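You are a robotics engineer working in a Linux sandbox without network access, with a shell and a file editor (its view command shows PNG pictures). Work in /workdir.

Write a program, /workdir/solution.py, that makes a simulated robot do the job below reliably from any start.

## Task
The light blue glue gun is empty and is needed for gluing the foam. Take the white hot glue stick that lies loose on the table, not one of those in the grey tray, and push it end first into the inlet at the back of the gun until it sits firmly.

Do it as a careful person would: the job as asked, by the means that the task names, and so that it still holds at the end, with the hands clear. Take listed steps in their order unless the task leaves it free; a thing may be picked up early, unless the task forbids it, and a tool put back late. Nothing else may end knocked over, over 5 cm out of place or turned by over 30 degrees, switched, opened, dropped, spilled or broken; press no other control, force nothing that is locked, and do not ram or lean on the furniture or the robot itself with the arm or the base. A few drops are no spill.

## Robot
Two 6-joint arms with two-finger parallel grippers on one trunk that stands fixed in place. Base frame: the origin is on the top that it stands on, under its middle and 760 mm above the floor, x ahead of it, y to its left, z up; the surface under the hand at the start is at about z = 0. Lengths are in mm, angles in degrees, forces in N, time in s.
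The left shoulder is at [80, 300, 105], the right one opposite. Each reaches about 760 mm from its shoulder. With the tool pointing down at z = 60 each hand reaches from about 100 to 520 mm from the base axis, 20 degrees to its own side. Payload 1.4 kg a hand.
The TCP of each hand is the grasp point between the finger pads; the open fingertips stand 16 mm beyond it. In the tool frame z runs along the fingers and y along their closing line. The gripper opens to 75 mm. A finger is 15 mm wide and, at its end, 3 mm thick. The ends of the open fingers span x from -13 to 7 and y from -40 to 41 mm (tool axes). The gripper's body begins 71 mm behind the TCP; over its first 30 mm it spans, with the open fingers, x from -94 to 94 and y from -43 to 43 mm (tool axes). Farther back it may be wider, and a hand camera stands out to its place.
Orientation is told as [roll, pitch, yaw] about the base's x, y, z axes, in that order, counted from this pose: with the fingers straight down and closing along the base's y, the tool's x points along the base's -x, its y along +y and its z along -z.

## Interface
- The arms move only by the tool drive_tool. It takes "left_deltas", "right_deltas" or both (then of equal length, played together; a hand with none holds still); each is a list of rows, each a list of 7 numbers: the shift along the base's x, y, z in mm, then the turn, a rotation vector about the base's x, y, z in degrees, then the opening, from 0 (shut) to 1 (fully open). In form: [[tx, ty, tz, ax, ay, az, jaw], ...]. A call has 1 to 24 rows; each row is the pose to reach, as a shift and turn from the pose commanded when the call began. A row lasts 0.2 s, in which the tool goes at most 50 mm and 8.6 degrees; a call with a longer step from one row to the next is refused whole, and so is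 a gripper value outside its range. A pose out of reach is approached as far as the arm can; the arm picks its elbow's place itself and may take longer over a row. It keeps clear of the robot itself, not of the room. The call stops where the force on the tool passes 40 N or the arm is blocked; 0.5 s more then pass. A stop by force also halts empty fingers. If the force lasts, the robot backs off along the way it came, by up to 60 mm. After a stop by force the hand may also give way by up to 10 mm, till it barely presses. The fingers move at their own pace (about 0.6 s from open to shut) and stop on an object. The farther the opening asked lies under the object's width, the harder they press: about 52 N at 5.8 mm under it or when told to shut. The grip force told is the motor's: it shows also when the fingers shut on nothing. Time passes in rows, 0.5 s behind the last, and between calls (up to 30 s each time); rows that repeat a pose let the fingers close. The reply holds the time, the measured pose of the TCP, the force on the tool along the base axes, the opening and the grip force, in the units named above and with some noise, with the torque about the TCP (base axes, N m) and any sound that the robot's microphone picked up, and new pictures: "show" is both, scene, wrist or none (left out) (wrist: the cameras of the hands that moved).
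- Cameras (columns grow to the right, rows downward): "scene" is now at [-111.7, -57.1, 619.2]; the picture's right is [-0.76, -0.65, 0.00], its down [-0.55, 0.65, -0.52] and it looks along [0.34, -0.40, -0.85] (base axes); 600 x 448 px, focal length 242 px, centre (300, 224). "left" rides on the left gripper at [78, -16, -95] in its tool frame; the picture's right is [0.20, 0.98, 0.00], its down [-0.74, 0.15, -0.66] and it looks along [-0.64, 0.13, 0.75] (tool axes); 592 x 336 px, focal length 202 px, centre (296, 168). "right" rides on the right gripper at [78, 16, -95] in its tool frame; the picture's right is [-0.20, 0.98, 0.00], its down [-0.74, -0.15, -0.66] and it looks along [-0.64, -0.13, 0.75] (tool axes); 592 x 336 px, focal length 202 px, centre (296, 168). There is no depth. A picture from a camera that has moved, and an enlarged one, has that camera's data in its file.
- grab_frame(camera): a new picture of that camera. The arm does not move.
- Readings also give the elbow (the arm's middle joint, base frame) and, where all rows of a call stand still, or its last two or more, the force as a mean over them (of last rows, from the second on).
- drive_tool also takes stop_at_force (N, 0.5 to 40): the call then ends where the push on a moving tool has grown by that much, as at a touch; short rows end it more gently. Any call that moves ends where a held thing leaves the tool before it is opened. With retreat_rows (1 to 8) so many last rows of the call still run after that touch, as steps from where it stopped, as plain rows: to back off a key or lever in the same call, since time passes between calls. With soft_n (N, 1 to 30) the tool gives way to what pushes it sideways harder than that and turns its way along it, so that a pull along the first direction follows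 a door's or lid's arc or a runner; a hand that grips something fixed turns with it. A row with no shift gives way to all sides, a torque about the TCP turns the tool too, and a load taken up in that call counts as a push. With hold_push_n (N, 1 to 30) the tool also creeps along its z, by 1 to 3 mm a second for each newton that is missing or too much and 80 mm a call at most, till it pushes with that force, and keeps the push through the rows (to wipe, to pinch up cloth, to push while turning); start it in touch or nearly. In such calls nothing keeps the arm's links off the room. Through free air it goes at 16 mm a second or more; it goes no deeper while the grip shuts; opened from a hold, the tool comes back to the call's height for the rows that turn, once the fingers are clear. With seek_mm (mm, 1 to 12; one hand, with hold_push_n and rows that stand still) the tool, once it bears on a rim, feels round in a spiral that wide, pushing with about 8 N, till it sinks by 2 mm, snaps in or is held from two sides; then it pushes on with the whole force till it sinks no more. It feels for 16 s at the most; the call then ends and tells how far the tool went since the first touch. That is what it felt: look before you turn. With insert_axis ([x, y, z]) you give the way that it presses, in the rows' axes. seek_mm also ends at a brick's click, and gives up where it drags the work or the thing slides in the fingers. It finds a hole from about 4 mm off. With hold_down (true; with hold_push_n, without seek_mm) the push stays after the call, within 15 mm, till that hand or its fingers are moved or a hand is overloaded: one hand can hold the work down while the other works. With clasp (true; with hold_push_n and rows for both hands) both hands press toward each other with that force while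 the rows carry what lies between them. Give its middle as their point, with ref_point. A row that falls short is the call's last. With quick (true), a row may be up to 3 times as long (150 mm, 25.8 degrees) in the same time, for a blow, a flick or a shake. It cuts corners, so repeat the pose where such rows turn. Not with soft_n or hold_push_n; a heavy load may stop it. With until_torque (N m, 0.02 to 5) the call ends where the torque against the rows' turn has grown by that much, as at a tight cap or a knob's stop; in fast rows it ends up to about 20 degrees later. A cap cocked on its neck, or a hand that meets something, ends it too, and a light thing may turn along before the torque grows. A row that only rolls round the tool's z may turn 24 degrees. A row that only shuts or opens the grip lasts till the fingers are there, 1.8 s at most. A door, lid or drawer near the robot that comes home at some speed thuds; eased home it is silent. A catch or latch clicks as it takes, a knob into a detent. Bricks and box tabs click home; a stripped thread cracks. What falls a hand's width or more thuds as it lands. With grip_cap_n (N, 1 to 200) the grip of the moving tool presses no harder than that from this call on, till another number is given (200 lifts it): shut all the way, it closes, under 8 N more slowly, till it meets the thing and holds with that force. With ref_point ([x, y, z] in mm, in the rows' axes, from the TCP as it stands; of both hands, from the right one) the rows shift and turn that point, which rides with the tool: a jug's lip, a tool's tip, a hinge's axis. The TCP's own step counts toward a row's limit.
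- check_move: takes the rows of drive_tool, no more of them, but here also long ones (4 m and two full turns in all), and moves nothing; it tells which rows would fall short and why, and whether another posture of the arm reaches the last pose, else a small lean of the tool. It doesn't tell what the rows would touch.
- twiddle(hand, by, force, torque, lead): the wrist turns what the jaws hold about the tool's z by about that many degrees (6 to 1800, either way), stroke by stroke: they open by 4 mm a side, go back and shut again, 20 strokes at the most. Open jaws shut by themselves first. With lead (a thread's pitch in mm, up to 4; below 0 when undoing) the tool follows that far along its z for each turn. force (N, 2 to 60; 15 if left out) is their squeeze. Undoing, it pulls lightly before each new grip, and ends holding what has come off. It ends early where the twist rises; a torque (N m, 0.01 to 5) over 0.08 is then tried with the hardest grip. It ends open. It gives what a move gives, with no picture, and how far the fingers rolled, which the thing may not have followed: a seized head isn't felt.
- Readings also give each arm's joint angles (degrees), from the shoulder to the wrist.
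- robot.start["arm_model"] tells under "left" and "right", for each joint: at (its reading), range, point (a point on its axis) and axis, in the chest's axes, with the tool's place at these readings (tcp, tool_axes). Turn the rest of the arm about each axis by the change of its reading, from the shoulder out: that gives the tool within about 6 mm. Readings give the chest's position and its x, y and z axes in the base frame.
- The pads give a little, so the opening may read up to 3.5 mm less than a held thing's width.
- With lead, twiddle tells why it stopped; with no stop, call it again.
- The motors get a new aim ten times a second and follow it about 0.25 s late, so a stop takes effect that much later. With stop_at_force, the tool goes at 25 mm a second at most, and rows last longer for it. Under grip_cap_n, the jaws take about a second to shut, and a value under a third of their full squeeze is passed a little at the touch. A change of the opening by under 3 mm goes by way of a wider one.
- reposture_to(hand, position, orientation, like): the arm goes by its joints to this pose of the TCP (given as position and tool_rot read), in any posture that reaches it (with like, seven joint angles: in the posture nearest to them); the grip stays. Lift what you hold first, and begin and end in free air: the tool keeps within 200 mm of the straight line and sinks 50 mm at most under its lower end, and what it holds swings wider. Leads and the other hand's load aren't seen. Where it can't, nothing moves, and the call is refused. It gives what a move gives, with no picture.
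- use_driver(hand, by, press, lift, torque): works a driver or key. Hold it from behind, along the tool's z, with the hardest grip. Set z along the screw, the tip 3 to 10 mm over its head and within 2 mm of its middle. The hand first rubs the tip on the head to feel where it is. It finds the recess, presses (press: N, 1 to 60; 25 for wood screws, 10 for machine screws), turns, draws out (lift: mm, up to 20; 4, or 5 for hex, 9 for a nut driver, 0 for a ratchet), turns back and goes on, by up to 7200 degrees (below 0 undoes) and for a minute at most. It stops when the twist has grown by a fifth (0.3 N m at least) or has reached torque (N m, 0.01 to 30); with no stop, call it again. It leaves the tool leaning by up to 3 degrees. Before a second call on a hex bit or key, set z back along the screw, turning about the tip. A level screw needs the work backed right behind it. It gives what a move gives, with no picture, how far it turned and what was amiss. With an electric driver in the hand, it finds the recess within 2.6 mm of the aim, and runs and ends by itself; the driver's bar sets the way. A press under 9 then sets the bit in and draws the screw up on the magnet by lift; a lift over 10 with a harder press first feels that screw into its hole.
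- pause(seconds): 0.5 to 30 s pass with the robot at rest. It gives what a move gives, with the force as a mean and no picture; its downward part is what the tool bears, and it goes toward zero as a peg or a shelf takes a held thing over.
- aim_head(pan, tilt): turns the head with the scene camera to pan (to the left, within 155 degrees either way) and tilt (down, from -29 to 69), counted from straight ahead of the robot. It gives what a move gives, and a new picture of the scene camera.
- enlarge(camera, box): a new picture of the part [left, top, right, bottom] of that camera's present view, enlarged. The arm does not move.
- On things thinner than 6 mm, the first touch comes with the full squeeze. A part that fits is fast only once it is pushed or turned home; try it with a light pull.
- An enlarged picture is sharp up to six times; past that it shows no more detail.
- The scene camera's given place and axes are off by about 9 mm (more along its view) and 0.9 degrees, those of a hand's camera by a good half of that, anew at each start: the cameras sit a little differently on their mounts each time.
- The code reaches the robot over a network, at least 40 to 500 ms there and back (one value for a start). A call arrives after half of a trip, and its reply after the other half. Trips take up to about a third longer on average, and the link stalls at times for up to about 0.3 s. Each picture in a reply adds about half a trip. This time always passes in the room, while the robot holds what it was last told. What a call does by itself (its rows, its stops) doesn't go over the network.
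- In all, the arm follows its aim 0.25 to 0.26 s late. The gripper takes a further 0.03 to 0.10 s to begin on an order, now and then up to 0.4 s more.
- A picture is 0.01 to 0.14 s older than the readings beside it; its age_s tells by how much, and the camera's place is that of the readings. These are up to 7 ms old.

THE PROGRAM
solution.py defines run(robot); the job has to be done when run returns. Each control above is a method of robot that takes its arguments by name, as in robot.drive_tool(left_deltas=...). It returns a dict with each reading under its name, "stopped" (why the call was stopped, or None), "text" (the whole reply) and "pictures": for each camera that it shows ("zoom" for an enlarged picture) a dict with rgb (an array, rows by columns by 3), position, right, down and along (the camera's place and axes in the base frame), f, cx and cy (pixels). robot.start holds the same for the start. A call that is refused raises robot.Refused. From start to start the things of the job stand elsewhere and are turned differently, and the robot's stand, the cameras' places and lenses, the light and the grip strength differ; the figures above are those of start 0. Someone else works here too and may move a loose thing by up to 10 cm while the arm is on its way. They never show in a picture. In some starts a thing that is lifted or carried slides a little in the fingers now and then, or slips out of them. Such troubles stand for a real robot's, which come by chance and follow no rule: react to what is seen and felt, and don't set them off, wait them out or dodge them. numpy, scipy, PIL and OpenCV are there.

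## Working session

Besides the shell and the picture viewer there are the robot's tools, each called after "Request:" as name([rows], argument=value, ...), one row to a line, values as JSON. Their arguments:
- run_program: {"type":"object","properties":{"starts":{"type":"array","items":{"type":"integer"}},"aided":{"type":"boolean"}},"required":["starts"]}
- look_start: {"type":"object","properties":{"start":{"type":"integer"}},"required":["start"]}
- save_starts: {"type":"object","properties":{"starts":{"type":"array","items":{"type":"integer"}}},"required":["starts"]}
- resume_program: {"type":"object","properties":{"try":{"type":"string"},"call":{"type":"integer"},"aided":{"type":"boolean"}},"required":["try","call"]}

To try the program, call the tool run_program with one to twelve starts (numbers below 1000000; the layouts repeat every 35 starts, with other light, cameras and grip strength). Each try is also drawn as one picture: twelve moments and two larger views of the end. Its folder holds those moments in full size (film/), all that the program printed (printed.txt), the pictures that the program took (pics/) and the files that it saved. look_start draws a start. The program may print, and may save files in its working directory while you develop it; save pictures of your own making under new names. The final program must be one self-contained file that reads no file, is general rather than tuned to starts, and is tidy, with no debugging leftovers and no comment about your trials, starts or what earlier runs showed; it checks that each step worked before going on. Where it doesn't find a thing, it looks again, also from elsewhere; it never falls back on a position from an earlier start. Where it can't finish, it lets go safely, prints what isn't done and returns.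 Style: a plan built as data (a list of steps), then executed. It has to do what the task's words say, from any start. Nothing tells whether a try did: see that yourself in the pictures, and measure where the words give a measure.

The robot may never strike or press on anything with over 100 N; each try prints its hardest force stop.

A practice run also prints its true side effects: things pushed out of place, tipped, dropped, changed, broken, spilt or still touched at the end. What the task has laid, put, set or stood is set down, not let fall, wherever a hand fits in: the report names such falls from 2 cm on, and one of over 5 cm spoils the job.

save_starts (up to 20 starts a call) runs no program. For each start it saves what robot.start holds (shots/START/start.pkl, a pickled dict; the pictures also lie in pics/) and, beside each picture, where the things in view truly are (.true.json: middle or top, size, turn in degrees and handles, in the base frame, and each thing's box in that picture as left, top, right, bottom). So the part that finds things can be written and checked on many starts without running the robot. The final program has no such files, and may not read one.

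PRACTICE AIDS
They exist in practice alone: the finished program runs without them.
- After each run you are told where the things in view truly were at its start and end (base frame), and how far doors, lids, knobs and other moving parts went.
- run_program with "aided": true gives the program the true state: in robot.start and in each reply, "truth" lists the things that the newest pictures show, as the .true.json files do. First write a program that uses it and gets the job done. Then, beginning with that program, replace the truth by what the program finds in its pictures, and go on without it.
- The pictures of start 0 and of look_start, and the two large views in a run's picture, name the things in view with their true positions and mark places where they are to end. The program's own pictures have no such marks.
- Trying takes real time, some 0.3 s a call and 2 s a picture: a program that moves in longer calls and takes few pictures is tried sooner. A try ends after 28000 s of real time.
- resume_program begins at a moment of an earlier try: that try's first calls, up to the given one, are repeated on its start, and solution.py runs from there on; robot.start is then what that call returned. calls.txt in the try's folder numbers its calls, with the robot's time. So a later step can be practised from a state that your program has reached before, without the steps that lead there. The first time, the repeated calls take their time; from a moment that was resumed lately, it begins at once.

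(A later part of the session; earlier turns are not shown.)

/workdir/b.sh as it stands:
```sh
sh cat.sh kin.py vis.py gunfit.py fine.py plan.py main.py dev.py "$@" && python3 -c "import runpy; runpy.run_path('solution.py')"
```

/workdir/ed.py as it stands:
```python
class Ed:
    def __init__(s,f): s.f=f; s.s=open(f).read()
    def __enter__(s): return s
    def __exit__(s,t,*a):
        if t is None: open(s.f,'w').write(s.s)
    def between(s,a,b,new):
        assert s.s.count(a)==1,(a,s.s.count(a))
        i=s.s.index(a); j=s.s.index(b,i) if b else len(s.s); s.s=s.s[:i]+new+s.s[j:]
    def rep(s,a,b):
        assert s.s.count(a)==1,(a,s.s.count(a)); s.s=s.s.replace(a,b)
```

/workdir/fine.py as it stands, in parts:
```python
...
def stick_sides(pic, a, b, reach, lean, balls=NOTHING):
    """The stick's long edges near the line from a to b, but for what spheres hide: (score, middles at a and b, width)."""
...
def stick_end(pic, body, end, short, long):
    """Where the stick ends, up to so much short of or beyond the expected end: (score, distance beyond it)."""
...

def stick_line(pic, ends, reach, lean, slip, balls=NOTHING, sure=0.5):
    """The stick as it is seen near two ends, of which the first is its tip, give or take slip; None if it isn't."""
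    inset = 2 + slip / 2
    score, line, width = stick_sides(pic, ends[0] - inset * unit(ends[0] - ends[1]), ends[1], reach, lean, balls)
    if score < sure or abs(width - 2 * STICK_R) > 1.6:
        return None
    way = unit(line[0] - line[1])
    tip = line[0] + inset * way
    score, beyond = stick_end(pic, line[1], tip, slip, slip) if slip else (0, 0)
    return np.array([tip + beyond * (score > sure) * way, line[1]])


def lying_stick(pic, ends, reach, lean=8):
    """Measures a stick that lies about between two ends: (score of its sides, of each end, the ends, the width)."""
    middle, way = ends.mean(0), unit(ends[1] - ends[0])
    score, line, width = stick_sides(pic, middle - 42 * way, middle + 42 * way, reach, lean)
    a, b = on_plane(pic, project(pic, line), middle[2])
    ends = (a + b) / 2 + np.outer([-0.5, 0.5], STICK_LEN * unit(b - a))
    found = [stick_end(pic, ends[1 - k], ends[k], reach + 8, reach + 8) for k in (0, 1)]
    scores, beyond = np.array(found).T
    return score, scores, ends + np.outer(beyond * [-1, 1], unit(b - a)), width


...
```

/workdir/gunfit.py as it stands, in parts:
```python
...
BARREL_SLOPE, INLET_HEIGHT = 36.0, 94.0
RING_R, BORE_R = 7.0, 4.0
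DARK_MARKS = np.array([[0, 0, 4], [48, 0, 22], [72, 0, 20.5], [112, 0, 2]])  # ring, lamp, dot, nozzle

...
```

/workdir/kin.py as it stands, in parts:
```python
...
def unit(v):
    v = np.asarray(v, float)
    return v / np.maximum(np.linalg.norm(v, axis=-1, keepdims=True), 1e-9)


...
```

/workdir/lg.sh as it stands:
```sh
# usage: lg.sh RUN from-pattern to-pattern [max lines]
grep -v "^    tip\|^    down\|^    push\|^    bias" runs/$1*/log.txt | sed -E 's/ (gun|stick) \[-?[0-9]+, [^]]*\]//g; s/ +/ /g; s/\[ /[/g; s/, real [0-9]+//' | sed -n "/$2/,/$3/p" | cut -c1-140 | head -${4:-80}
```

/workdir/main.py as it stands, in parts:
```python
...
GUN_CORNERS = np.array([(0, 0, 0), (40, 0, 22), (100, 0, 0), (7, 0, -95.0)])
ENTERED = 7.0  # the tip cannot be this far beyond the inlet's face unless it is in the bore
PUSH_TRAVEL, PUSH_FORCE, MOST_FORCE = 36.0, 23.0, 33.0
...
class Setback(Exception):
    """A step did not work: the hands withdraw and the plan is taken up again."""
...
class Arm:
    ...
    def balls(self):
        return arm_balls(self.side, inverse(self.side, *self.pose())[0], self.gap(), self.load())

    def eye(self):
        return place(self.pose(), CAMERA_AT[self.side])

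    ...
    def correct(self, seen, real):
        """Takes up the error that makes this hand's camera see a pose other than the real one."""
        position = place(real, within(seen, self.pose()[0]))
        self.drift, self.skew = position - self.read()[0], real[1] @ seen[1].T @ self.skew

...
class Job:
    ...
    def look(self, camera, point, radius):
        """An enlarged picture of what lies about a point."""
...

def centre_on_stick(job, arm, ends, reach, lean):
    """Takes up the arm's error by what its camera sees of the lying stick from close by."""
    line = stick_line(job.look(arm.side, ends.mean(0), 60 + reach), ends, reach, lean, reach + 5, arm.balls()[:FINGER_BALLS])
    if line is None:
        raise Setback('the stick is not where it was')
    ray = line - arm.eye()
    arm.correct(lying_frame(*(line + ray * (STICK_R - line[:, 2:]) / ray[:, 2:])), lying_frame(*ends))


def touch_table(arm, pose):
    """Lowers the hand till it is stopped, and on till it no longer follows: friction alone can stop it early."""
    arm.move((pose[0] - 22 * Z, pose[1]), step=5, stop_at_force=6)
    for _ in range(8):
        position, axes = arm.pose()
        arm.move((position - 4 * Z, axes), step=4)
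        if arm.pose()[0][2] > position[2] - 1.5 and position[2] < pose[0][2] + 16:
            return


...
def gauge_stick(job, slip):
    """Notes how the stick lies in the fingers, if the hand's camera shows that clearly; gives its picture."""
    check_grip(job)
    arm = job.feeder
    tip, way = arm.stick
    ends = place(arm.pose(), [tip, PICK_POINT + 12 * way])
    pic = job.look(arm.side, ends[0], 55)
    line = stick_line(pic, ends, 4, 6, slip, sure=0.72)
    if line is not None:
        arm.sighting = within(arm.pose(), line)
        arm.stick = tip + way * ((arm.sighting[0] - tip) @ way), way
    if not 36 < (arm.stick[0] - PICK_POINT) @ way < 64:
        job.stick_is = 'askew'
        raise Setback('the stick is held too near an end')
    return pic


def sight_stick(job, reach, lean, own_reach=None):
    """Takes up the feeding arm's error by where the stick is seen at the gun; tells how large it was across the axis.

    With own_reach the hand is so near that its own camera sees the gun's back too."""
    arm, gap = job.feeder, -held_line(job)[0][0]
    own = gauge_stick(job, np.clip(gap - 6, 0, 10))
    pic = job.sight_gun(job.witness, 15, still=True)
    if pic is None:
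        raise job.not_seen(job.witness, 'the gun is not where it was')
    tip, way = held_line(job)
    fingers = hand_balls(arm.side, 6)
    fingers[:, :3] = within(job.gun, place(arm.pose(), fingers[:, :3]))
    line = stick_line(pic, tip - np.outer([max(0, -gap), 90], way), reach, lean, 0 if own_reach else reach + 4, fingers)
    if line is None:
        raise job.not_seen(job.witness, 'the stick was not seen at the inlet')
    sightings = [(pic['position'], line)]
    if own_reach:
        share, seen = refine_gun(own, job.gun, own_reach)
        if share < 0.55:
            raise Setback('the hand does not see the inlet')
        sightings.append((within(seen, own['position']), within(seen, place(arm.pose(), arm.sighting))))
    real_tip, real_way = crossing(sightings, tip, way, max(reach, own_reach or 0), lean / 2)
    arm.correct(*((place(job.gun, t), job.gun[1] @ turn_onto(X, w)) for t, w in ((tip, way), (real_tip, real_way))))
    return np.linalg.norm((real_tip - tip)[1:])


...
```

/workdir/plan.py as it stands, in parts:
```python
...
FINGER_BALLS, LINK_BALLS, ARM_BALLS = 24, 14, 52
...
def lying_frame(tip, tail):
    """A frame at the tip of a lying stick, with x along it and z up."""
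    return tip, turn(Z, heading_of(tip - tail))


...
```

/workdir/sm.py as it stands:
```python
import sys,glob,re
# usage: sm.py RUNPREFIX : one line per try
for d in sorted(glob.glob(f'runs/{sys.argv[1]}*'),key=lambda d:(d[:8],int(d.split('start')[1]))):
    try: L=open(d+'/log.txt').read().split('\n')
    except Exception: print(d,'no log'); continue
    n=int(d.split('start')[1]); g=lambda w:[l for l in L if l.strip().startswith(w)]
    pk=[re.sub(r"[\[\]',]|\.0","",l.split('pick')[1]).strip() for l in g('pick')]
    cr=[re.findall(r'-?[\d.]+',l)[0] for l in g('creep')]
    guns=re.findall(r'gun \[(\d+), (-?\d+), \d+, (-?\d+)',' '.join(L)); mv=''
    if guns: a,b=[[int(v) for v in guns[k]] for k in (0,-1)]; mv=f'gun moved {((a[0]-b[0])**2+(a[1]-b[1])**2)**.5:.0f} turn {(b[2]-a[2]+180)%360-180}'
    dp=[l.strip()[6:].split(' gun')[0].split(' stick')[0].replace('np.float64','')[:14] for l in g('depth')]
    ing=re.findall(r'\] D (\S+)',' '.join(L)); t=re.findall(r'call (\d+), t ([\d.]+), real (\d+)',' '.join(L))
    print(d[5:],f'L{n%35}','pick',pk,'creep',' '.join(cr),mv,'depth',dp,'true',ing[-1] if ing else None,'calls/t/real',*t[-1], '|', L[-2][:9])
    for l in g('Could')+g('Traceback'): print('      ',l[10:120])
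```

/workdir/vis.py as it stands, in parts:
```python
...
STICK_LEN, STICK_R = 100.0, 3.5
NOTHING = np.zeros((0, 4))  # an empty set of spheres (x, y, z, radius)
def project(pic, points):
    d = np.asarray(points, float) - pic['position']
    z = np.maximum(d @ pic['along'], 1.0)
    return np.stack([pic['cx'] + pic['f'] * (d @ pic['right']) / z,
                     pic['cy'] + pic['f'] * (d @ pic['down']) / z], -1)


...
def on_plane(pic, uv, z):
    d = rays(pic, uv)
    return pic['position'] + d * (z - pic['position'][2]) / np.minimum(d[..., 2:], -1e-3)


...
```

```bash
cd /workdir && cp main.py main_v4.py && cp fine.py fine_v4.py && python3 - <<'EOF'
from ed import Ed
with Ed('fine.py') as e:
    e.between('def stick_line(','def lying_stick(','''def stick_line(pic, ends, reach, lean, slip, balls=NOTHING, sure=0.5):
    """The stick as it is seen near two ends, of which the first is its tip, give or take slip: (ends or None, width)."""
    inset = 2 + slip / 2
    score, line, width = stick_sides(pic, ends[0] - inset * unit(ends[0] - ends[1]), ends[1], reach, lean, balls)
    if score < sure or not 6 < width < 9.2:
        return None, width
    way = unit(line[0] - line[1])
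    tip = line[0] + inset * way
    score, beyond = stick_end(pic, line[1], tip, slip, slip) if slip else (0, 0)
    return np.array([tip + beyond * (score > sure) * way, line[1]]), width


''')
with Ed('main.py') as e:
    e.between('def centre_on_stick(','def touch_table(','''def centre_on_stick(job, arm, ends, reach, lean):
    """Takes up the arm's error by what its camera sees of the lying stick from close by; its width tells the height."""
    pic = job.look(arm.side, ends.mean(0), 60 + reach)
    line, width = stick_line(pic, ends, reach, lean, reach + 5, arm.balls()[:FINGER_BALLS])
    if line is None:
        raise Setback('the stick is not where it was')
    ray = on_plane(pic, project(pic, line), STICK_R) - arm.eye()
    arm.correct(lying_frame(*(arm.eye() + ray * min(1, SEEN_WIDTH / width) ** 0.7)), lying_frame(*ends))


''')
    e.rep("line = stick_line(pic, ends, 4, 6, slip, sure=0.72)","line, _ = stick_line(pic, ends, 4, 6, slip, sure=0.72)")
    e.rep("line = stick_line(pic, tip - np.outer(","line, _ = stick_line(pic, tip - np.outer(")
    e.rep("ENTERED = 7.0","SEEN_WIDTH = 7.25  # the stick's width in a picture, with the blur of its edges\nENTERED = 7.0")
with Ed('gunfit.py') as e:
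    e.rep("RING_R, BORE_R = 7.0, 4.0\n","")
EOF
grep -n "RING_R\|BORE_R" *.py | head; sh b.sh
```

```text
gunfit_v3.py:4:RING_R, BORE_R = 7.0, 4.0
solution.py:195:RING_R, BORE_R = 7.0, 4.0
```

Request:
run_program(starts=[77,89,92,95,96,97,98,99,100,101,102,103], aided=true)

```text
start 77: the program ran to its end; ended at 253 s after 187 calls; force stops 0; side effects: none; picture: runs/036_start77/film.png
truly, at the start (base frame, mm): glue gun inlet top [234.0, -147.0, 69.0], turned -80.0 degrees; bamboo board middle [311.0, 284.0, 8.0], turned -97.0 degrees; long foam slab middle [515.0, 270.0, 11.0], turned -96.0 degrees; glue gun plug middle [508.0, -370.0, 45.0], turned -90.0 degrees; glue gun cord middle [298.0, -346.0, 6.0]; card fence middle [250.0, 300.0, 16.0], turned -126.0 degrees; felt pen middle [251.0, 237.0, 21.0], turned -37.0 degrees; foam crumb middle [458.0, 152.0, 3.0], turned -75.0 degrees; pen cap middle [490.0, -167.0, 10.0], turned 179.0 degrees; pen cap middle [520.0, -171.0, 10.0], turned 180.0 degrees; socket switch middle [587.0, -370.0, 38.0], turned to -11.0 degrees (shut -11.0, open 11.0); glue gun middle [228.0, -165.0, 53.0], turned 73.0 degrees; pen cap middle [550.0, -167.0, 10.0], turned -180.0 degrees; wiggle eye middle [607.0, 276.0, 6.0], turned -90.0 degrees; foam wing middle [610.0, 346.0, 5.0], turned -110.0 degrees; foam wing middle [617.0, 311.0, 5.0], turned 75.0 degrees
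truly, at the end (base frame, mm): hot glue stick middle [223.0, -188.0, 97.0], turned 53.0 degrees; glue gun inlet top [235.0, -148.0, 69.0], turned -81.0 degrees; card fence middle [250.0, 300.0, 16.0], turned -126.0 degrees; felt pen middle [251.0, 237.0, 21.0], turned -37.0 degrees; bamboo board middle [311.0, 284.0, 8.0], turned -97.0 degrees; glue gun middle [229.0, -166.0, 53.0], turned 72.0 degrees; pen cap middle [204.0, 174.0, 22.0], turned -37.0 degrees; glue gun trigger middle [232.0, -158.0, 29.0], turned to -0.0 degrees (shut 0.0, open 24.0); glue gun cord middle [297.0, -346.0, 6.0]
truly, parts that move: socket switch turns from -11 (shut) to 11 (open) degrees: -11 at the start, -11 to -11 on the way, -11 at the end; glue gun trigger turns from 0 (shut) to 24 (open) degrees: -0 at the start, -0 to -0 on the way, -0 at the end; wire stand turns from 0 (shut) to 125 (open) degrees: -0 at the start, -0 to 0.1 on the way, -0 at the end
Could not pick the stick up: the stick is not in the fingers.
Could not pick the stick up: the stick is not in the fingers.
Done: the stick sits firmly in the gun.

start 89: the program ran to its end; ended at 240 s after 153 calls; force stops 0; side effects: none; picture: runs/036_start89/film.png
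truly, at the start (base frame, mm): glue gun inlet top [239.0, -197.0, 69.0], turned -143.0 degrees; bamboo board middle [311.0, 284.0, 8.0], turned -97.0 degrees; glue gun plug middle [508.0, -370.0, 45.0], turned -90.0 degrees; glue gun cord middle [292.0, -336.0, 6.0]; long foam slab middle [515.0, 270.0, 11.0], turned -96.0 degrees; card fence middle [250.0, 300.0, 16.0], turned -126.0 degrees; pen cap middle [490.0, -167.0, 10.0], turned 179.0 degrees; felt pen middle [251.0, 237.0, 21.0], turned -37.0 degrees; foam crumb middle [458.0, 152.0, 3.0], turned -75.0 degrees; pen cap middle [520.0, -171.0, 10.0], turned 180.0 degrees; glue gun middle [221.0, -200.0, 53.0], turned 10.0 degrees; socket switch middle [587.0, -370.0, 38.0], turned to -11.0 degrees (shut -11.0, open 11.0); pen cap middle [550.0, -167.0, 10.0], turned -180.0 degrees; hot glue stick middle [396.0, -87.0, 7.0], turned -4.0 degrees; hot glue stick middle [428.0, -87.0, 7.0], turned -5.0 degrees; hot glue stick middle [412.0, -85.0, 7.0], turned -3.0 degrees
truly, at the end (base frame, mm): hot glue stick middle [205.0, -202.0, 97.0], turned -71.0 degrees; glue gun inlet top [246.0, -196.0, 69.0], turned -144.0 degrees; glue gun middle [228.0, -199.0, 53.0], turned 9.0 degrees; card fence middle [250.0, 300.0, 16.0], turned -126.0 degrees; felt pen middle [251.0, 237.0, 21.0], turned -37.0 degrees; glue gun trigger middle [236.0, -198.0, 29.0], turned to -0.0 degrees (shut 0.0, open 24.0); bamboo board middle [311.0, 284.0, 8.0], turned -97.0 degrees; pen cap middle [204.0, 174.0, 22.0], turned -37.0 degrees; glue gun cord middle [293.0, -336.0, 6.0]; wire stand middle [290.0, -189.0, 9.0], turned to -0.0 degrees (shut 0.0, open 125.0)
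truly, parts that move: socket switch turns from -11 (shut) to 11 (open) degrees: -11 at the start, -11 to -11 on the way, -11 at the end; glue gun trigger turns from 0 (shut) to 24 (open) degrees: -0 at the start, -0 to -0 on the way, -0 at the end; wire stand turns from 0 (shut) to 125 (open) degrees: -0 at the start, -0 to -0 on the way, -0 at the end
Done: the stick sits firmly in the gun.

start 92: the program ran to its end; ended at 182 s after 140 calls; force stops 0; side effects: none; picture: runs/036_start92/film.png
truly, at the start (base frame, mm): glue gun inlet top [264.0, -191.0, 70.0], turned 29.0 degrees; bamboo board middle [361.0, 284.0, 8.0], turned -97.0 degrees; glue gun cord middle [365.0, -325.0, 6.0]; card fence middle [300.0, 300.0, 16.0], turned -126.0 degrees; felt pen middle [301.0, 237.0, 21.0], turned -37.0 degrees; glue gun middle [283.0, -191.0, 54.0], turned 178.0 degrees; long foam slab middle [565.0, 270.0, 11.0], turned -96.0 degrees; glue gun plug middle [558.0, -370.0, 45.0], turned -90.0 degrees; foam crumb middle [545.0, 398.0, 3.0], turned -25.0 degrees; foam crumb middle [508.0, 152.0, 3.0], turned -75.0 degrees; pen cap middle [254.0, 174.0, 22.0], turned -37.0 degrees; pen cap middle [540.0, -167.0, 10.0], turned 179.0 degrees; craft chick middle [581.0, 436.0, 38.0], turned -104.0 degrees; pen cap middle [570.0, -171.0, 10.0], turned 180.0 degrees; hot glue stick middle [430.0, -85.0, 7.0], turned -5.0 degrees; hot glue stick middle [446.0, -87.0, 7.0], turned -4.0 degrees
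truly, at the end (base frame, mm): hot glue stick middle [302.0, -197.0, 98.0], turned 60.0 degrees; glue gun inlet top [261.0, -193.0, 70.0], turned 28.0 degrees; glue gun middle [280.0, -193.0, 54.0], turned 177.0 degrees; card fence middle [300.0, 300.0, 16.0], turned -126.0 degrees; felt pen middle [301.0, 237.0, 21.0], turned -37.0 degrees; pen cap middle [254.0, 174.0, 22.0], turned -37.0 degrees; glue gun trigger middle [271.0, -191.0, 30.0], turned to -0.0 degrees (shut 0.0, open 24.0); bamboo board middle [361.0, 284.0, 8.0], turned -97.0 degrees; wire stand middle [216.0, -188.0, 10.0], turned to -0.0 degrees (shut 0.0, open 125.0); glue gun cord middle [365.0, -326.0, 6.0]
truly, parts that move: glue gun trigger turns from 0 (shut) to 24 (open) degrees: -0 at the start, -0 to -0 on the way, -0 at the end; wire stand turns from 0 (shut) to 125 (open) degrees: -0 at the start, -0 to -0 on the way, -0 at the end; socket switch turns from -11 (shut) to 11 (open) degrees: -11 at the start, -11 to -11 on the way, -11 at the end
Done: the stick sits firmly in the gun.

start 95: the program ran to its end; ended at 840 s after 602 calls; force stops 0; side effects: none; picture: runs/036_start95/film.png
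truly, at the start (base frame, mm): hot glue stick middle [348.0, -376.0, 5.0], turned -127.0 degrees; glue gun inlet top [342.0, -184.0, 69.0], turned 25.0 degrees; glue gun cord middle [380.0, -279.0, 7.0]; bamboo board middle [361.0, 334.0, 8.0], turned -97.0 degrees; glue gun middle [360.0, -184.0, 53.0], turned 178.0 degrees; felt pen middle [301.0, 287.0, 21.0], turned -37.0 degrees; glue gun trigger middle [352.0, -184.0, 29.0], turned to -0.0 degrees (shut 0.0, open 24.0); card fence middle [300.0, 350.0, 16.0], turned -126.0 degrees; glue gun plug middle [558.0, -320.0, 45.0], turned -90.0 degrees; pen cap middle [254.0, 224.0, 22.0], turned -37.0 degrees; long foam slab middle [565.0, 320.0, 11.0], turned -96.0 degrees; card offcut middle [438.0, 95.0, 0.0], turned -70.0 degrees; small foam block middle [538.0, 135.0, 11.0], turned -81.0 degrees; card offcut middle [410.0, 86.0, 0.0], turned 0.0 degrees; socket switch middle [637.0, -320.0, 38.0], turned to -11.0 degrees (shut -11.0, open 11.0); pen cap middle [540.0, -117.0, 10.0], turned 179.0 degrees
truly, at the end (base frame, mm): hot glue stick middle [368.0, -180.0, 97.0], turned 99.0 degrees; glue gun inlet top [326.0, -181.0, 69.0], turned 27.0 degrees; glue gun middle [345.0, -181.0, 53.0], turned 180.0 degrees; glue gun trigger middle [337.0, -181.0, 29.0], turned to -0.0 degrees (shut 0.0, open 24.0); felt pen middle [301.0, 287.0, 21.0], turned -37.0 degrees; pen cap middle [254.0, 224.0, 22.0], turned -37.0 degrees; wire stand middle [282.0, -181.0, 9.0], turned to -0.0 degrees (shut 0.0, open 125.0); card fence middle [300.0, 350.0, 16.0], turned -126.0 degrees; glue gun cord middle [378.0, -280.0, 6.0]; bamboo board middle [361.0, 334.0, 8.0], turned -97.0 degrees
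truly, parts that move: glue gun trigger turns from 0 (shut) to 24 (open) degrees: -0 at the start, -0 to -0 on the way, -0 at the end; socket switch turns from -11 (shut) to 11 (open) degrees: -11 at the start, -11 to -11 on the way, -11 at the end; wire stand turns from 0 (shut) to 125 (open) degrees: -0 at the start, -0 to -0 on the way, -0 at the end
Could not feed it in: the hand does not see the inlet.
Could not line it up with the inlet: the stick was not seen at the inlet.
Could not feed it in: the stick jammed in the inlet.
Could not bring the stick behind the inlet: it has to be taken anew.
Could not feed it in: the stick did not enter the inlet.
Could not line it up with the inlet: the hand does not see the inlet.
Could not line it up with the inlet: the stick was not seen at the inlet.
Could not bring the stick behind the inlet: it has to be taken anew.
Done: the stick sits firmly in the gun.

start 96: the program ran to its end; ended at 201 s after 138 calls; force stops 0; side effects: none; picture: runs/036_start96/film.png
truly, at the start (base frame, mm): hot glue stick middle [240.0, -391.0, 3.0], turned -178.0 degrees; glue gun inlet top [227.0, -201.0, 69.0], turned 30.0 degrees; bamboo board middle [361.0, 284.0, 8.0], turned -97.0 degrees; card fence middle [300.0, 300.0, 16.0], turned -126.0 degrees; felt pen middle [301.0, 237.0, 21.0], turned -37.0 degrees; long foam slab middle [565.0, 270.0, 11.0], turned -96.0 degrees; foam crumb middle [545.0, 398.0, 3.0], turned -25.0 degrees; pen cap middle [254.0, 174.0, 22.0], turned -37.0 degrees; foam crumb middle [508.0, 152.0, 3.0], turned -75.0 degrees; craft chick middle [581.0, 436.0, 38.0], turned -104.0 degrees; small foam block middle [538.0, 85.0, 11.0], turned -81.0 degrees; card offcut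 middle [438.0, 45.0, 0.0], turned -70.0 degrees; foam egg middle [552.0, 515.0, 27.0], turned -160.0 degrees; card offcut middle [410.0, 36.0, 0.0], turned 0.0 degrees; foam wing middle [660.0, 346.0, 5.0], turned -110.0 degrees; foam wing middle [667.0, 311.0, 5.0], turned 75.0 degrees
truly, at the end (base frame, mm): hot glue stick middle [265.0, -199.0, 98.0], turned 82.0 degrees; glue gun inlet top [224.0, -200.0, 69.0], turned 29.0 degrees; glue gun middle [243.0, -200.0, 53.0], turned -178.0 degrees; glue gun trigger middle [235.0, -200.0, 29.0], turned to -0.0 degrees (shut 0.0, open 24.0); card fence middle [300.0, 300.0, 16.0], turned -126.0 degrees; felt pen middle [301.0, 237.0, 21.0], turned -37.0 degrees; glue gun cord middle [358.0, -329.0, 6.0]; wire stand middle [180.0, -202.0, 9.0], turned to -0.0 degrees (shut 0.0, open 125.0); pen cap middle [254.0, 174.0, 22.0], turned -37.0 degrees; bamboo board middle [361.0, 284.0, 8.0], turned -97.0 degrees
truly, parts that move: wire stand turns from 0 (shut) to 125 (open) degrees: -0 at the start, -0 to -0 on the way, -0 at the end; glue gun trigger turns from 0 (shut) to 24 (open) degrees: -0 at the start, -0 to -0 on the way, -0 at the end; socket switch turns from -11 (shut) to 11 (open) degrees: -11 at the start, -11 to -11 on the way, -11 at the end
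Done: the stick sits firmly in the gun.

start 97: the program ran to its end; ended at 233 s after 151 calls; force stops 0; side effects: none; picture: runs/036_start97/film.png
truly, at the start (base frame, mm): hot glue stick middle [450.0, -241.0, 4.0], turned -73.0 degrees; glue gun inlet top [304.0, -118.0, 69.0], turned 73.0 degrees; bamboo board middle [361.0, 334.0, 8.0], turned -97.0 degrees; glue gun cord middle [378.0, -236.0, 6.0]; felt pen middle [301.0, 287.0, 21.0], turned -37.0 degrees; card fence middle [300.0, 350.0, 16.0], turned -126.0 degrees; glue gun plug middle [558.0, -320.0, 45.0], turned -90.0 degrees; foam crumb middle [508.0, 202.0, 3.0], turned -75.0 degrees; pen cap middle [254.0, 224.0, 22.0], turned -37.0 degrees; long foam slab middle [565.0, 320.0, 11.0], turned -96.0 degrees; glue gun middle [317.0, -104.0, 53.0], turned -134.0 degrees; card offcut middle [438.0, 95.0, 0.0], turned -70.0 degrees; small foam block middle [538.0, 135.0, 11.0], turned -81.0 degrees; card offcut middle [410.0, 86.0, 0.0], turned 0.0 degrees; socket switch middle [637.0, -320.0, 38.0], turned to -11.0 degrees (shut -11.0, open 11.0); pen cap middle [540.0, -117.0, 10.0], turned 179.0 degrees
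truly, at the end (base frame, mm): hot glue stick middle [333.0, -89.0, 97.0], turned -133.0 degrees; glue gun inlet top [304.0, -118.0, 69.0], turned 72.0 degrees; felt pen middle [301.0, 287.0, 21.0], turned -37.0 degrees; pen cap middle [254.0, 224.0, 22.0], turned -37.0 degrees; card fence middle [300.0, 350.0, 16.0], turned -126.0 degrees; glue gun middle [317.0, -105.0, 53.0], turned -135.0 degrees; bamboo board middle [361.0, 334.0, 8.0], turned -97.0 degrees; glue gun cord middle [378.0, -236.0, 6.0]; glue gun trigger middle [312.0, -111.0, 29.0], turned to -0.0 degrees (shut 0.0, open 24.0); wire stand middle [273.0, -150.0, 9.0], turned to -0.0 degrees (shut 0.0, open 125.0)
truly, parts that move: socket switch turns from -11 (shut) to 11 (open) degrees: -11 at the start, -11 to -11 on the way, -11 at the end; glue gun trigger turns from 0 (shut) to 24 (open) degrees: -0 at the start, -0 to -0 on the way, -0 at the end; wire stand turns from 0 (shut) to 125 (open) degrees: -0 at the start, -0 to -0 on the way, -0 at the end
Could not line it up with the inlet: the stick was not seen at the inlet.
Done: the stick sits firmly in the gun.

start 98: the program ran to its end; ended at 178 s after 150 calls; force stops 0; side effects: none; picture: runs/036_start98/film.png
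truly, at the start (base frame, mm): hot glue stick middle [479.0, -211.0, 4.0], turned -90.0 degrees; glue gun inlet top [288.0, -201.0, 69.0], turned 110.0 degrees; bamboo board middle [361.0, 284.0, 8.0], turned -97.0 degrees; glue gun cord middle [344.0, -285.0, 6.0]; card fence middle [300.0, 300.0, 16.0], turned -126.0 degrees; felt pen middle [301.0, 237.0, 21.0], turned -37.0 degrees; glue gun middle [290.0, -183.0, 53.0], turned -97.0 degrees; glue gun trigger middle [289.0, -190.0, 29.0], turned to -0.0 degrees (shut 0.0, open 24.0); glue gun plug middle [558.0, -370.0, 45.0], turned -90.0 degrees; long foam slab middle [565.0, 270.0, 11.0], turned -96.0 degrees; foam crumb middle [545.0, 398.0, 3.0], turned -25.0 degrees; foam crumb middle [508.0, 152.0, 3.0], turned -75.0 degrees; pen cap middle [254.0, 174.0, 22.0], turned -37.0 degrees; pen cap middle [540.0, -167.0, 10.0], turned 179.0 degrees; pen cap middle [570.0, -171.0, 10.0], turned 180.0 degrees; craft chick middle [581.0, 436.0, 38.0], turned -104.0 degrees
truly, at the end (base frame, mm): hot glue stick middle [290.0, -162.0, 97.0], turned -14.0 degrees; glue gun inlet top [285.0, -203.0, 69.0], turned 109.0 degrees; glue gun middle [288.0, -185.0, 53.0], turned -98.0 degrees; glue gun trigger middle [287.0, -193.0, 29.0], turned to -0.0 degrees (shut 0.0, open 24.0); card fence middle [300.0, 300.0, 16.0], turned -126.0 degrees; wire stand middle [279.0, -247.0, 9.0], turned to -0.0 degrees (shut 0.0, open 125.0); felt pen middle [301.0, 237.0, 21.0], turned -37.0 degrees; glue gun cord middle [343.0, -286.0, 6.0]; pen cap middle [254.0, 174.0, 22.0], turned -37.0 degrees; bamboo board middle [361.0, 284.0, 8.0], turned -97.0 degrees
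truly, parts that move: glue gun trigger turns from 0 (shut) to 24 (open) degrees: -0 at the start, -0 to -0 on the way, -0 at the end; wire stand turns from 0 (shut) to 125 (open) degrees: -0 at the start, -0 to -0 on the way, -0 at the end; socket switch turns from -11 (shut) to 11 (open) degrees: -11 at the start, -11 to -11 on the way, -11 at the end
Done: the stick sits firmly in the gun.

start 99: the program ran to its end; ended at 170 s after 135 calls; force stops 0; side effects: none; picture: runs/036_start99/film.png
truly, at the start (base frame, mm): glue gun inlet top [288.0, -170.0, 69.0], turned -95.0 degrees; bamboo board middle [311.0, 284.0, 8.0], turned -97.0 degrees; glue gun plug middle [508.0, -370.0, 45.0], turned -90.0 degrees; glue gun cord middle [297.0, -345.0, 6.0]; long foam slab middle [515.0, 270.0, 11.0], turned -96.0 degrees; glue gun middle [278.0, -185.0, 53.0], turned 58.0 degrees; card fence middle [250.0, 300.0, 16.0], turned -126.0 degrees; foam crumb middle [495.0, 398.0, 3.0], turned -25.0 degrees; glue gun trigger middle [282.0, -179.0, 29.0], turned to -0.0 degrees (shut 0.0, open 24.0); pen cap middle [490.0, -167.0, 10.0], turned 179.0 degrees; felt pen middle [251.0, 237.0, 21.0], turned -37.0 degrees; foam crumb middle [458.0, 152.0, 3.0], turned -75.0 degrees; pen cap middle [520.0, -171.0, 10.0], turned 180.0 degrees; socket switch middle [587.0, -370.0, 38.0], turned to -11.0 degrees (shut -11.0, open 11.0); pen cap middle [550.0, -167.0, 10.0], turned -180.0 degrees; hot glue stick middle [396.0, -87.0, 7.0], turned -4.0 degrees
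truly, at the end (base frame, mm): hot glue stick middle [268.0, -206.0, 97.0], turned 31.0 degrees; glue gun inlet top [290.0, -172.0, 69.0], turned -96.0 degrees; glue gun middle [280.0, -187.0, 53.0], turned 57.0 degrees; glue gun trigger middle [285.0, -180.0, 29.0], turned to -0.0 degrees (shut 0.0, open 24.0); glue gun cord middle [297.0, -345.0, 6.0]; card fence middle [250.0, 300.0, 16.0], turned -126.0 degrees; felt pen middle [251.0, 237.0, 21.0], turned -37.0 degrees; bamboo board middle [311.0, 284.0, 8.0], turned -97.0 degrees; pen cap middle [204.0, 174.0, 22.0], turned -37.0 degrees; wire stand middle [315.0, -134.0, 9.0], turned to 0.0 degrees (shut 0.0, open 125.0); glue gun plug middle [508.0, -370.0, 45.0], turned -90.0 degrees
truly, parts that move: glue gun trigger turns from 0 (shut) to 24 (open) degrees: -0 at the start, -0 to -0 on the way, -0 at the end; socket switch turns from -11 (shut) to 11 (open) degrees: -11 at the start, -11 to -11 on the way, -11 at the end; wire stand turns from 0 (shut) to 125 (open) degrees: -0 at the start, -0 to -0 on the way, 0 at the end
Done: the stick sits firmly in the gun.

start 100: the program ran to its end; ended at 216 s after 142 calls; force stops 0; side effects: none; picture: runs/036_start100/film.png
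truly, at the start (base frame, mm): hot glue stick middle [472.0, -252.0, 4.0], turned -118.0 degrees; glue gun inlet top [281.0, -257.0, 69.0], turned 115.0 degrees; bamboo board middle [361.0, 284.0, 8.0], turned -97.0 degrees; glue gun cord middle [345.0, -312.0, 7.0]; card fence middle [300.0, 300.0, 16.0], turned -126.0 degrees; glue gun middle [281.0, -239.0, 53.0], turned -93.0 degrees; felt pen middle [301.0, 237.0, 21.0], turned -37.0 degrees; glue gun trigger middle [281.0, -247.0, 29.0], turned to -0.0 degrees (shut 0.0, open 24.0); glue gun plug middle [558.0, -370.0, 45.0], turned -90.0 degrees; long foam slab middle [565.0, 270.0, 11.0], turned -96.0 degrees; foam crumb middle [545.0, 398.0, 3.0], turned -25.0 degrees; foam crumb middle [508.0, 152.0, 3.0], turned -75.0 degrees; pen cap middle [254.0, 174.0, 22.0], turned -37.0 degrees; pen cap middle [540.0, -167.0, 10.0], turned 179.0 degrees; pen cap middle [570.0, -171.0, 10.0], turned 180.0 degrees; hot glue stick middle [430.0, -85.0, 7.0], turned -5.0 degrees
truly, at the end (base frame, mm): hot glue stick middle [282.0, -215.0, 98.0], turned -27.0 degrees; glue gun inlet top [280.0, -256.0, 69.0], turned 114.0 degrees; glue gun middle [282.0, -237.0, 53.0], turned -94.0 degrees; glue gun trigger middle [281.0, -245.0, 29.0], turned to -0.0 degrees (shut 0.0, open 24.0); card fence middle [300.0, 300.0, 16.0], turned -126.0 degrees; felt pen middle [301.0, 237.0, 21.0], turned -37.0 degrees; wire stand middle [277.0, -300.0, 9.0], turned to -0.0 degrees (shut 0.0, open 125.0); pen cap middle [254.0, 174.0, 22.0], turned -37.0 degrees; bamboo board middle [361.0, 284.0, 8.0], turned -97.0 degrees; glue gun cord middle [346.0, -312.0, 7.0]
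truly, parts that move: glue gun trigger turns from 0 (shut) to 24 (open) degrees: -0 at the start, -0 to -0 on the way, -0 at the end; wire stand turns from 0 (shut) to 125 (open) degrees: -0 at the start, -0 to -0 on the way, -0 at the end; socket switch turns from -11 (shut) to 11 (open) degrees: -11 at the start, -11 to -11 on the way, -11 at the end
Done: the stick sits firmly in the gun.

start 101: the program ran to its end; ended at 168 s after 135 calls; force stops 0; side effects: none; picture: runs/036_start101/film.png
truly, at the start (base frame, mm): glue gun inlet top [252.0, -67.0, 69.0], turned -59.0 degrees; bamboo board middle [361.0, 234.0, 8.0], turned -97.0 degrees; glue gun cord middle [349.0, -357.0, 6.0]; card fence middle [300.0, 250.0, 16.0], turned -126.0 degrees; felt pen middle [301.0, 187.0, 21.0], turned -37.0 degrees; pen cap middle [540.0, -217.0, 10.0], turned 179.0 degrees; foam crumb middle [545.0, 348.0, 3.0], turned -25.0 degrees; hot glue stick middle [430.0, -135.0, 7.0], turned -5.0 degrees; hot glue stick middle [446.0, -137.0, 7.0], turned -4.0 degrees; glue stick tray middle [455.0, -135.0, 8.0], turned -94.0 degrees; hot glue stick middle [462.0, -135.0, 7.0], turned -3.0 degrees; hot glue stick middle [478.0, -137.0, 7.0], turned -5.0 degrees; long foam slab middle [565.0, 220.0, 11.0], turned -96.0 degrees; pen cap middle [570.0, -221.0, 10.0], turned 180.0 degrees; craft chick middle [581.0, 386.0, 38.0], turned -104.0 degrees; felt pen middle [541.0, -159.0, 9.0], turned 179.0 degrees
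truly, at the end (base frame, mm): hot glue stick middle [254.0, -107.0, 97.0], turned 121.0 degrees; glue gun inlet top [251.0, -66.0, 69.0], turned -58.0 degrees; card fence middle [300.0, 250.0, 16.0], turned -126.0 degrees; felt pen middle [301.0, 187.0, 21.0], turned -37.0 degrees; glue gun middle [253.0, -84.0, 53.0], turned 95.0 degrees; glue gun cord middle [349.0, -357.0, 6.0]; bamboo board middle [361.0, 234.0, 8.0], turned -97.0 degrees; pen cap middle [254.0, 124.0, 22.0], turned -37.0 degrees
truly, parts that move: glue gun trigger turns from 0 (shut) to 24 (open) degrees: -0 at the start, -0 to -0 on the way, -0 at the end; wire stand turns from 0 (shut) to 125 (open) degrees: -0 at the start, -0 to -0 on the way, -0 at the end
Done: the stick sits firmly in the gun.

start 102: the program ran to its end; ended at 251 s after 233 calls; force stops 0; side effects: none; picture: runs/036_start102/film.png
truly, at the start (base frame, mm): hot glue stick middle [407.0, -203.0, 4.0], turned -62.0 degrees; glue gun inlet top [216.0, -218.0, 69.0], turned 118.0 degrees; glue gun plug middle [508.0, -320.0, 45.0], turned -90.0 degrees; bamboo board middle [311.0, 334.0, 8.0], turned -97.0 degrees; glue gun cord middle [293.0, -267.0, 7.0]; long foam slab middle [515.0, 320.0, 11.0], turned -96.0 degrees; foam crumb middle [458.0, 202.0, 3.0], turned -75.0 degrees; felt pen middle [251.0, 287.0, 21.0], turned -37.0 degrees; card fence middle [250.0, 350.0, 16.0], turned -126.0 degrees; socket switch middle [587.0, -320.0, 38.0], turned to -11.0 degrees (shut -11.0, open 11.0); foam crumb middle [495.0, 448.0, 3.0], turned -25.0 degrees; small foam block middle [488.0, 135.0, 11.0], turned -81.0 degrees; glue gun middle [216.0, -199.0, 53.0], turned -90.0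 degrees; glue gun trigger middle [216.0, -207.0, 29.0], turned to -0.0 degrees (shut 0.0, open 24.0); pen cap middle [490.0, -117.0, 10.0], turned 179.0 degrees; pen cap middle [204.0, 224.0, 22.0], turned -37.0 degrees
truly, at the end (base frame, mm): hot glue stick middle [217.0, -184.0, 99.0], turned 147.0 degrees; glue gun inlet top [216.0, -224.0, 69.0], turned 114.0 degrees; glue gun middle [217.0, -205.0, 53.0], turned -93.0 degrees; glue gun trigger middle [217.0, -213.0, 29.0], turned to -0.0 degrees (shut 0.0, open 24.0); ruler middle [162.0, -40.0, 1.0], turned -87.0 degrees; drip tile middle [280.0, 25.0, 3.0], turned -107.0 degrees; glue gun cord middle [293.0, -268.0, 7.0]; glue stick tray middle [405.0, -35.0, 8.0], turned -94.0 degrees; hot glue stick middle [412.0, -35.0, 7.0], turned -3.0 degrees; hot glue stick middle [428.0, -37.0, 7.0], turned -5.0 degrees; card offcut middle [360.0, 86.0, 0.0], turned 0.0 degrees; card offcut middle [388.0, 95.0, 0.0], turned -70.0 degrees; pen cap middle [490.0, -117.0, 10.0], turned 179.0 degrees; card offcut middle [416.0, 86.0, 0.0], turned 70.0 degrees; felt pen middle [491.0, -59.0, 9.0], turned 179.0 degrees; pen cap middle [520.0, -121.0, 10.0], turned 180.0 degrees
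truly, parts that move: socket switch turns from -11 (shut) to 11 (open) degrees: -11 at the start, -11 to -11 on the way, -11 at the end; glue gun trigger turns from 0 (shut) to 24 (open) degrees: -0 at the start, -0 to -0 on the way, -0 at the end; wire stand turns from 0 (shut) to 125 (open) degrees: -0 at the start, -0 to -0 on the way, -0 at the end
Could not line it up with the inlet: the stick was not seen at the inlet.
Could not let go of both: the left arm found no free way.
Could not clear the view: the left arm found no free way.
Could not clear the view: the left arm found no free way.
Could not clear the view: the left arm found no free way.
Could not clear the view: the left arm found no free way.
Could not clear the view: the left arm found no free way.
Could not clear the view: the left arm found no free way.
Could not clear the view: the left arm found no free way.
Could not clear the view: the left arm found no free way.
Could not clear the view: the left arm found no free way.
Could not clear the view: the left arm found no free way.
Could not clear the hands: the left arm found no free way.
Not done: the stick is in the inlet, but it was not seen pushed home.

start 103: the program ran to its end; ended at 233 s after 175 calls; force stops 0; side effects: none; picture: runs/036_start103/film.png
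truly, at the start (base frame, mm): glue gun inlet top [323.0, -232.0, 69.0], turned -69.0 degrees; glue gun middle [321.0, -251.0, 53.0], turned 83.0 degrees; glue gun trigger middle [322.0, -243.0, 29.0], turned to -0.0 degrees (shut 0.0, open 24.0); bamboo board middle [361.0, 234.0, 8.0], turned -97.0 degrees; card fence middle [300.0, 250.0, 16.0], turned -126.0 degrees; glue gun cord middle [349.0, -394.0, 6.0]; wire stand middle [328.0, -188.0, 9.0], turned to -0.0 degrees (shut 0.0, open 125.0); felt pen middle [301.0, 187.0, 21.0], turned -37.0 degrees; pen cap middle [540.0, -217.0, 10.0], turned 179.0 degrees; foam crumb middle [545.0, 348.0, 3.0], turned -25.0 degrees; hot glue stick middle [430.0, -135.0, 7.0], turned -5.0 degrees; hot glue stick middle [446.0, -137.0, 7.0], turned -4.0 degrees; glue stick tray middle [455.0, -135.0, 8.0], turned -94.0 degrees; hot glue stick middle [462.0, -135.0, 7.0], turned -3.0 degrees; hot glue stick middle [478.0, -137.0, 7.0], turned -5.0 degrees; glue gun plug middle [558.0, -420.0, 45.0], turned -90.0 degrees
truly, at the end (base frame, mm): hot glue stick middle [320.0, -271.0, 97.0], turned 111.0 degrees; glue gun inlet top [322.0, -230.0, 69.0], turned -68.0 degrees; glue gun middle [321.0, -249.0, 53.0], turned 85.0 degrees; glue gun trigger middle [321.0, -241.0, 29.0], turned to -0.0 degrees (shut 0.0, open 24.0); card fence middle [300.0, 250.0, 16.0], turned -126.0 degrees; felt pen middle [301.0, 187.0, 21.0], turned -37.0 degrees; bamboo board middle [361.0, 234.0, 8.0], turned -97.0 degrees; wire stand middle [326.0, -186.0, 9.0], turned to -0.0 degrees (shut 0.0, open 125.0); glue gun cord middle [349.0, -393.0, 6.0]
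truly, parts that move: glue gun trigger turns from 0 (shut) to 24 (open) degrees: -0 at the start, -0 to -0 on the way, -0 at the end; wire stand turns from 0 (shut) to 125 (open) degrees: -0 at the start, -0 to -0 on the way, -0 at the end
Could not line it up with the inlet: the stick was not seen at the inlet.
Done: the stick sits firmly in the gun.
```

```bash
cd /workdir; python3 sm.py 036 | grep -v "no free way" | cut -c1-230; sh lg.sh 036_start102 "== take hold" "== clear the hands" 60 | grep -v "gun share"
```

```text
036_start77 L7 pick ['0.4 l -8 48 -8', '0.9 l -16 48 -8', '1.2 l -8 48 -8', '1.9 l -16 48 -8', '2 l -8 48 -8', '2.9 l -16 48 -16'] creep 7.1 27.1 gun moved 1 turn -1 depth ['1 40.3'] true 41.2 calls/t/real 186 250.6 358 | Done: th
       pick the stick up: the stick is not in the fingers.
       pick the stick up: the stick is not in the fingers.
036_start89 L19 pick ['0 l 0 48 0', '0 l 0 48 0'] creep 7.5 26.7 gun moved 7 turn -1 depth ['1 None', '1 42.5'] true 41.5 calls/t/real 149 225.9 377 | Done: the
036_start92 L22 pick ['0.3 r -8 44 0', '0.3 r -8 44 0'] creep 7.4 27.3 gun moved 4 turn -1 depth ['1 43.0'] true 41.7 calls/t/real 139 178.5 325 | Done: the
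036_start95 L25 pick ['1.6 r -16 48 -8', '1.6 r -16 48 -8', '3.2 r -16 44 -16', '3.2 r -16 44 -16', '3.8 r 8 44 0', '3.8 r 8 44 0'] creep 7.8 10.1 -1.9 -0.6 -0.8 -1.1 -1.4 -0.2 7.7 26.3 gun moved 15 turn 2 depth ['1 43.2'] true 41
       feed it in: the hand does not see the inlet.
       line it up with the inlet: the stick was not seen at the inlet.
       feed it in: the stick jammed in the inlet.
       bring the stick behind the inlet: it has to be taken anew.
       feed it in: the stick did not enter the inlet.
       line it up with the inlet: the hand does not see the inlet.
       line it up with the inlet: the stick was not seen at the inlet.
       bring the stick behind the inlet: it has to be taken anew.
036_start96 L26 pick ['0.9 r 22 44 0', '0.9 r 22 44 0'] creep 7. 27.9 gun moved 2 turn -1 depth ['1 41.7'] true 41.3 calls/t/real 137 196.5 321 | Done: the
036_start97 L27 pick ['0 r 0 48 0', '0 r 0 48 0'] creep 7. 26. gun moved 1 turn -1 depth ['1 None', '1 41.7'] true 41.8 calls/t/real 147 220.6 368 | Done: the
       line it up with the inlet: the stick was not seen at the inlet.
036_start98 L28 pick ['0.1 r 0 48 0', '0.1 r 8 48 0'] creep 8.5 27.7 gun moved 3 turn -1 depth ['1 42.2'] true 41.6 calls/t/real 149 176.7 309 | Done: the
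036_start99 L29 pick ['0.1 l -8 48 0', '0.1 l -8 48 0'] creep 8.8 26.5 gun moved 3 turn -1 depth ['1 40.7'] true 42.3 calls/t/real 134 168.1 281 | Done: the
036_start100 L30 pick ['0.1 r 0 48 0', '0.1 r 0 48 0'] creep 7.8 27.2 gun moved 2 turn -1 depth ['1 43.3'] true 41.2 calls/t/real 141 213.7 346 | Done: the
036_start101 L31 pick ['0.5 l 0 44 -8', '0.6 l -8 48 -8'] creep 8.1 27.2 gun moved 1 turn 1 depth ['1 40.4'] true 41.8 calls/t/real 134 165.5 291 | Done: the
036_start102 L32 pick ['0.1 r 8 48 0', '0 r 0 48 0'] creep 1.7 4. 7.5 28.9 gun moved 6 turn -3 depth [] true 41.5 calls/t/real 233 251.2 449 | Not done:
       line it up with the inlet: the stick was not seen at the inlet.
036_start103 L33 pick ['1.9 r 8 52 16', '1.8 r 8 52 16'] creep 7.1 26.6 gun moved 2 turn 2 depth ['1 40.7'] true 41.8 calls/t/real 174 229.8 375 | Done: the
       line it up with the inlet: the stick was not seen at the inlet.
== take hold of gun and stick (call 198, t 191.1) in-gun [29.9 -0.6 -1. ] D 29.9
 team 17.4 left [-73. 51. 44. 63. -8. 19.] [94. -22. 144. 42. -73. 22.]
 team 1.7 right [-21. -23. 148. 64. 27. 71.] [-84. 7. 138. -40. 50. -66.]
 team 1.7 right [-21. -23. 148. 64. 27. 71.] [-84. 7. 138. -40. 50. -66.]
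 way right [-1. -25. 62. 80. 1. -1.] [-27. -35. 135. 70. 42. 46.] 28
 team 1.5 right [-17. -23. 143. 64. 19. 74.] [-83. 11. 144. -61. 44. -53.]
 way right [-26. -35. 134. 71. 42. 46.] [-25. -23. 130. 79. 18. 66.] 7
 grip right 0 26.7 at [201.7 -231.4 58.6]
 way left [1. -25. 62. 80. -0. -0.] [-61. -19. 152. -31. -19. -74.] 44
 way left [-62. -18. 151. -31. -18. -73.] [-59. -12. 147. -30. -22. -77.] 3
 team 2.5 right [-18. -23. 143. 64. 18. 73.] [-77. 14. 142. -64. 33. -49.]
 way left [-59. -12. 147. -31. -22. -78.] [-83. 8. 151. -67. 38. -49.] 18
 grip left 0 5.7 at [204.4 -128.2 121.6]
== push the stick home (call 218, t 226.0) in-gun [29.3 -1.1 -0.2] D 29.3
== let go of both (call 228, t 240.2) in-gun [41.3 -0. 3.6] D 41.6
 grip left 27.7 27.7 at [202.5 -136.7 117.9]
 grip right 48.6 48.5 at [201. -230.4 59.7]
 way right [-26. -23. 131. 78. 18. 65.] [0. -25. 62. 80. 0. 0.] 26
 way left [-83. 13. 148. -68. 37. -48.] [0. -25. 62. 80. 0. 0.] None
Could not let go of both: the left arm found no free way.
== clear the view (call 233, t 251.2) in-gun [42.3 -1.1 0.6] D 41.5
 way left [-83. 13. 148. -68. 37. -48.] [0. -25. 62. 80. 0. 0.] None
Could not clear the view: the left arm found no free way.
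== clear the view (call 233, t 251.2) in-gun [42.3 -1.1 0.6] D 41.5
 way left [-83. 13. 148. -68. 37. -48.] [0. -25. 62. 80. 0. 0.] None
Could not clear the view: the left arm found no free way.
== clear the view (call 233, t 251.2) in-gun [42.3 -1.1 0.6] D 41.5
 way left [-83. 13. 148. -68. 37. -48.] [0. -25. 62. 80. 0. 0.] None
Could not clear the view: the left arm found no free way.
== clear the view (call 233, t 251.2) in-gun [42.3 -1.1 0.6] D 41.5
 way left [-83. 13. 148. -68. 37. -48.] [0. -25. 62. 80. 0. 0.] None
Could not clear the view: the left arm found no free way.
== clear the view (call 233, t 251.2) in-gun [42.3 -1.1 0.6] D 41.5
 way left [-83. 13. 148. -68. 37. -48.] [0. -25. 62. 80. 0. 0.] None
Could not clear the view: the left arm found no free way.
== clear the view (call 233, t 251.2) in-gun [42.3 -1.1 0.6] D 41.5
 way left [-83. 13. 148. -68. 37. -48.] [0. -25. 62. 80. 0. 0.] None
Could not clear the view: the left arm found no free way.
== clear the view (call 233, t 251.2) in-gun [42.3 -1.1 0.6] D 41.5
 way left [-83. 13. 148. -68. 37. -48.] [0. -25. 62. 80. 0. 0.] None
Could not clear the view: the left arm found no free way.
== clear the view (call 233, t 251.2) in-gun [42.3 -1.1 0.6] D 41.5
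 way left [-83. 13. 148. -68. 37. -48.] [0. -25. 62. 80. 0. 0.] None
Could not clear the view: the left arm found no free way.
== clear the view (call 233, t 251.2) in-gun [42.3 -1.1 0.6] D 41.5
 way left [-83. 13. 148. -68. 37. -48.] [0. -25. 62. 80. 0. 0.] None
Could not clear the view: the left arm found no free way.
== clear the view (call 233, t 251.2) in-gun [42.3 -1.1 0.6] D 41.5
 way left [-83. 13. 148. -68. 37. -48.] [0. -25. 62. 80. 0. 0.] None
Could not clear the view: the left arm found no free way.
 way left [-83. 13. 148. -68. 37. -48.] [0. -25. 62. 80. 0. 0.] None
Could not clear the hands: the left arm found no free way.
Not done: the stick is in the inlet, but it was not seen pushed home.
```

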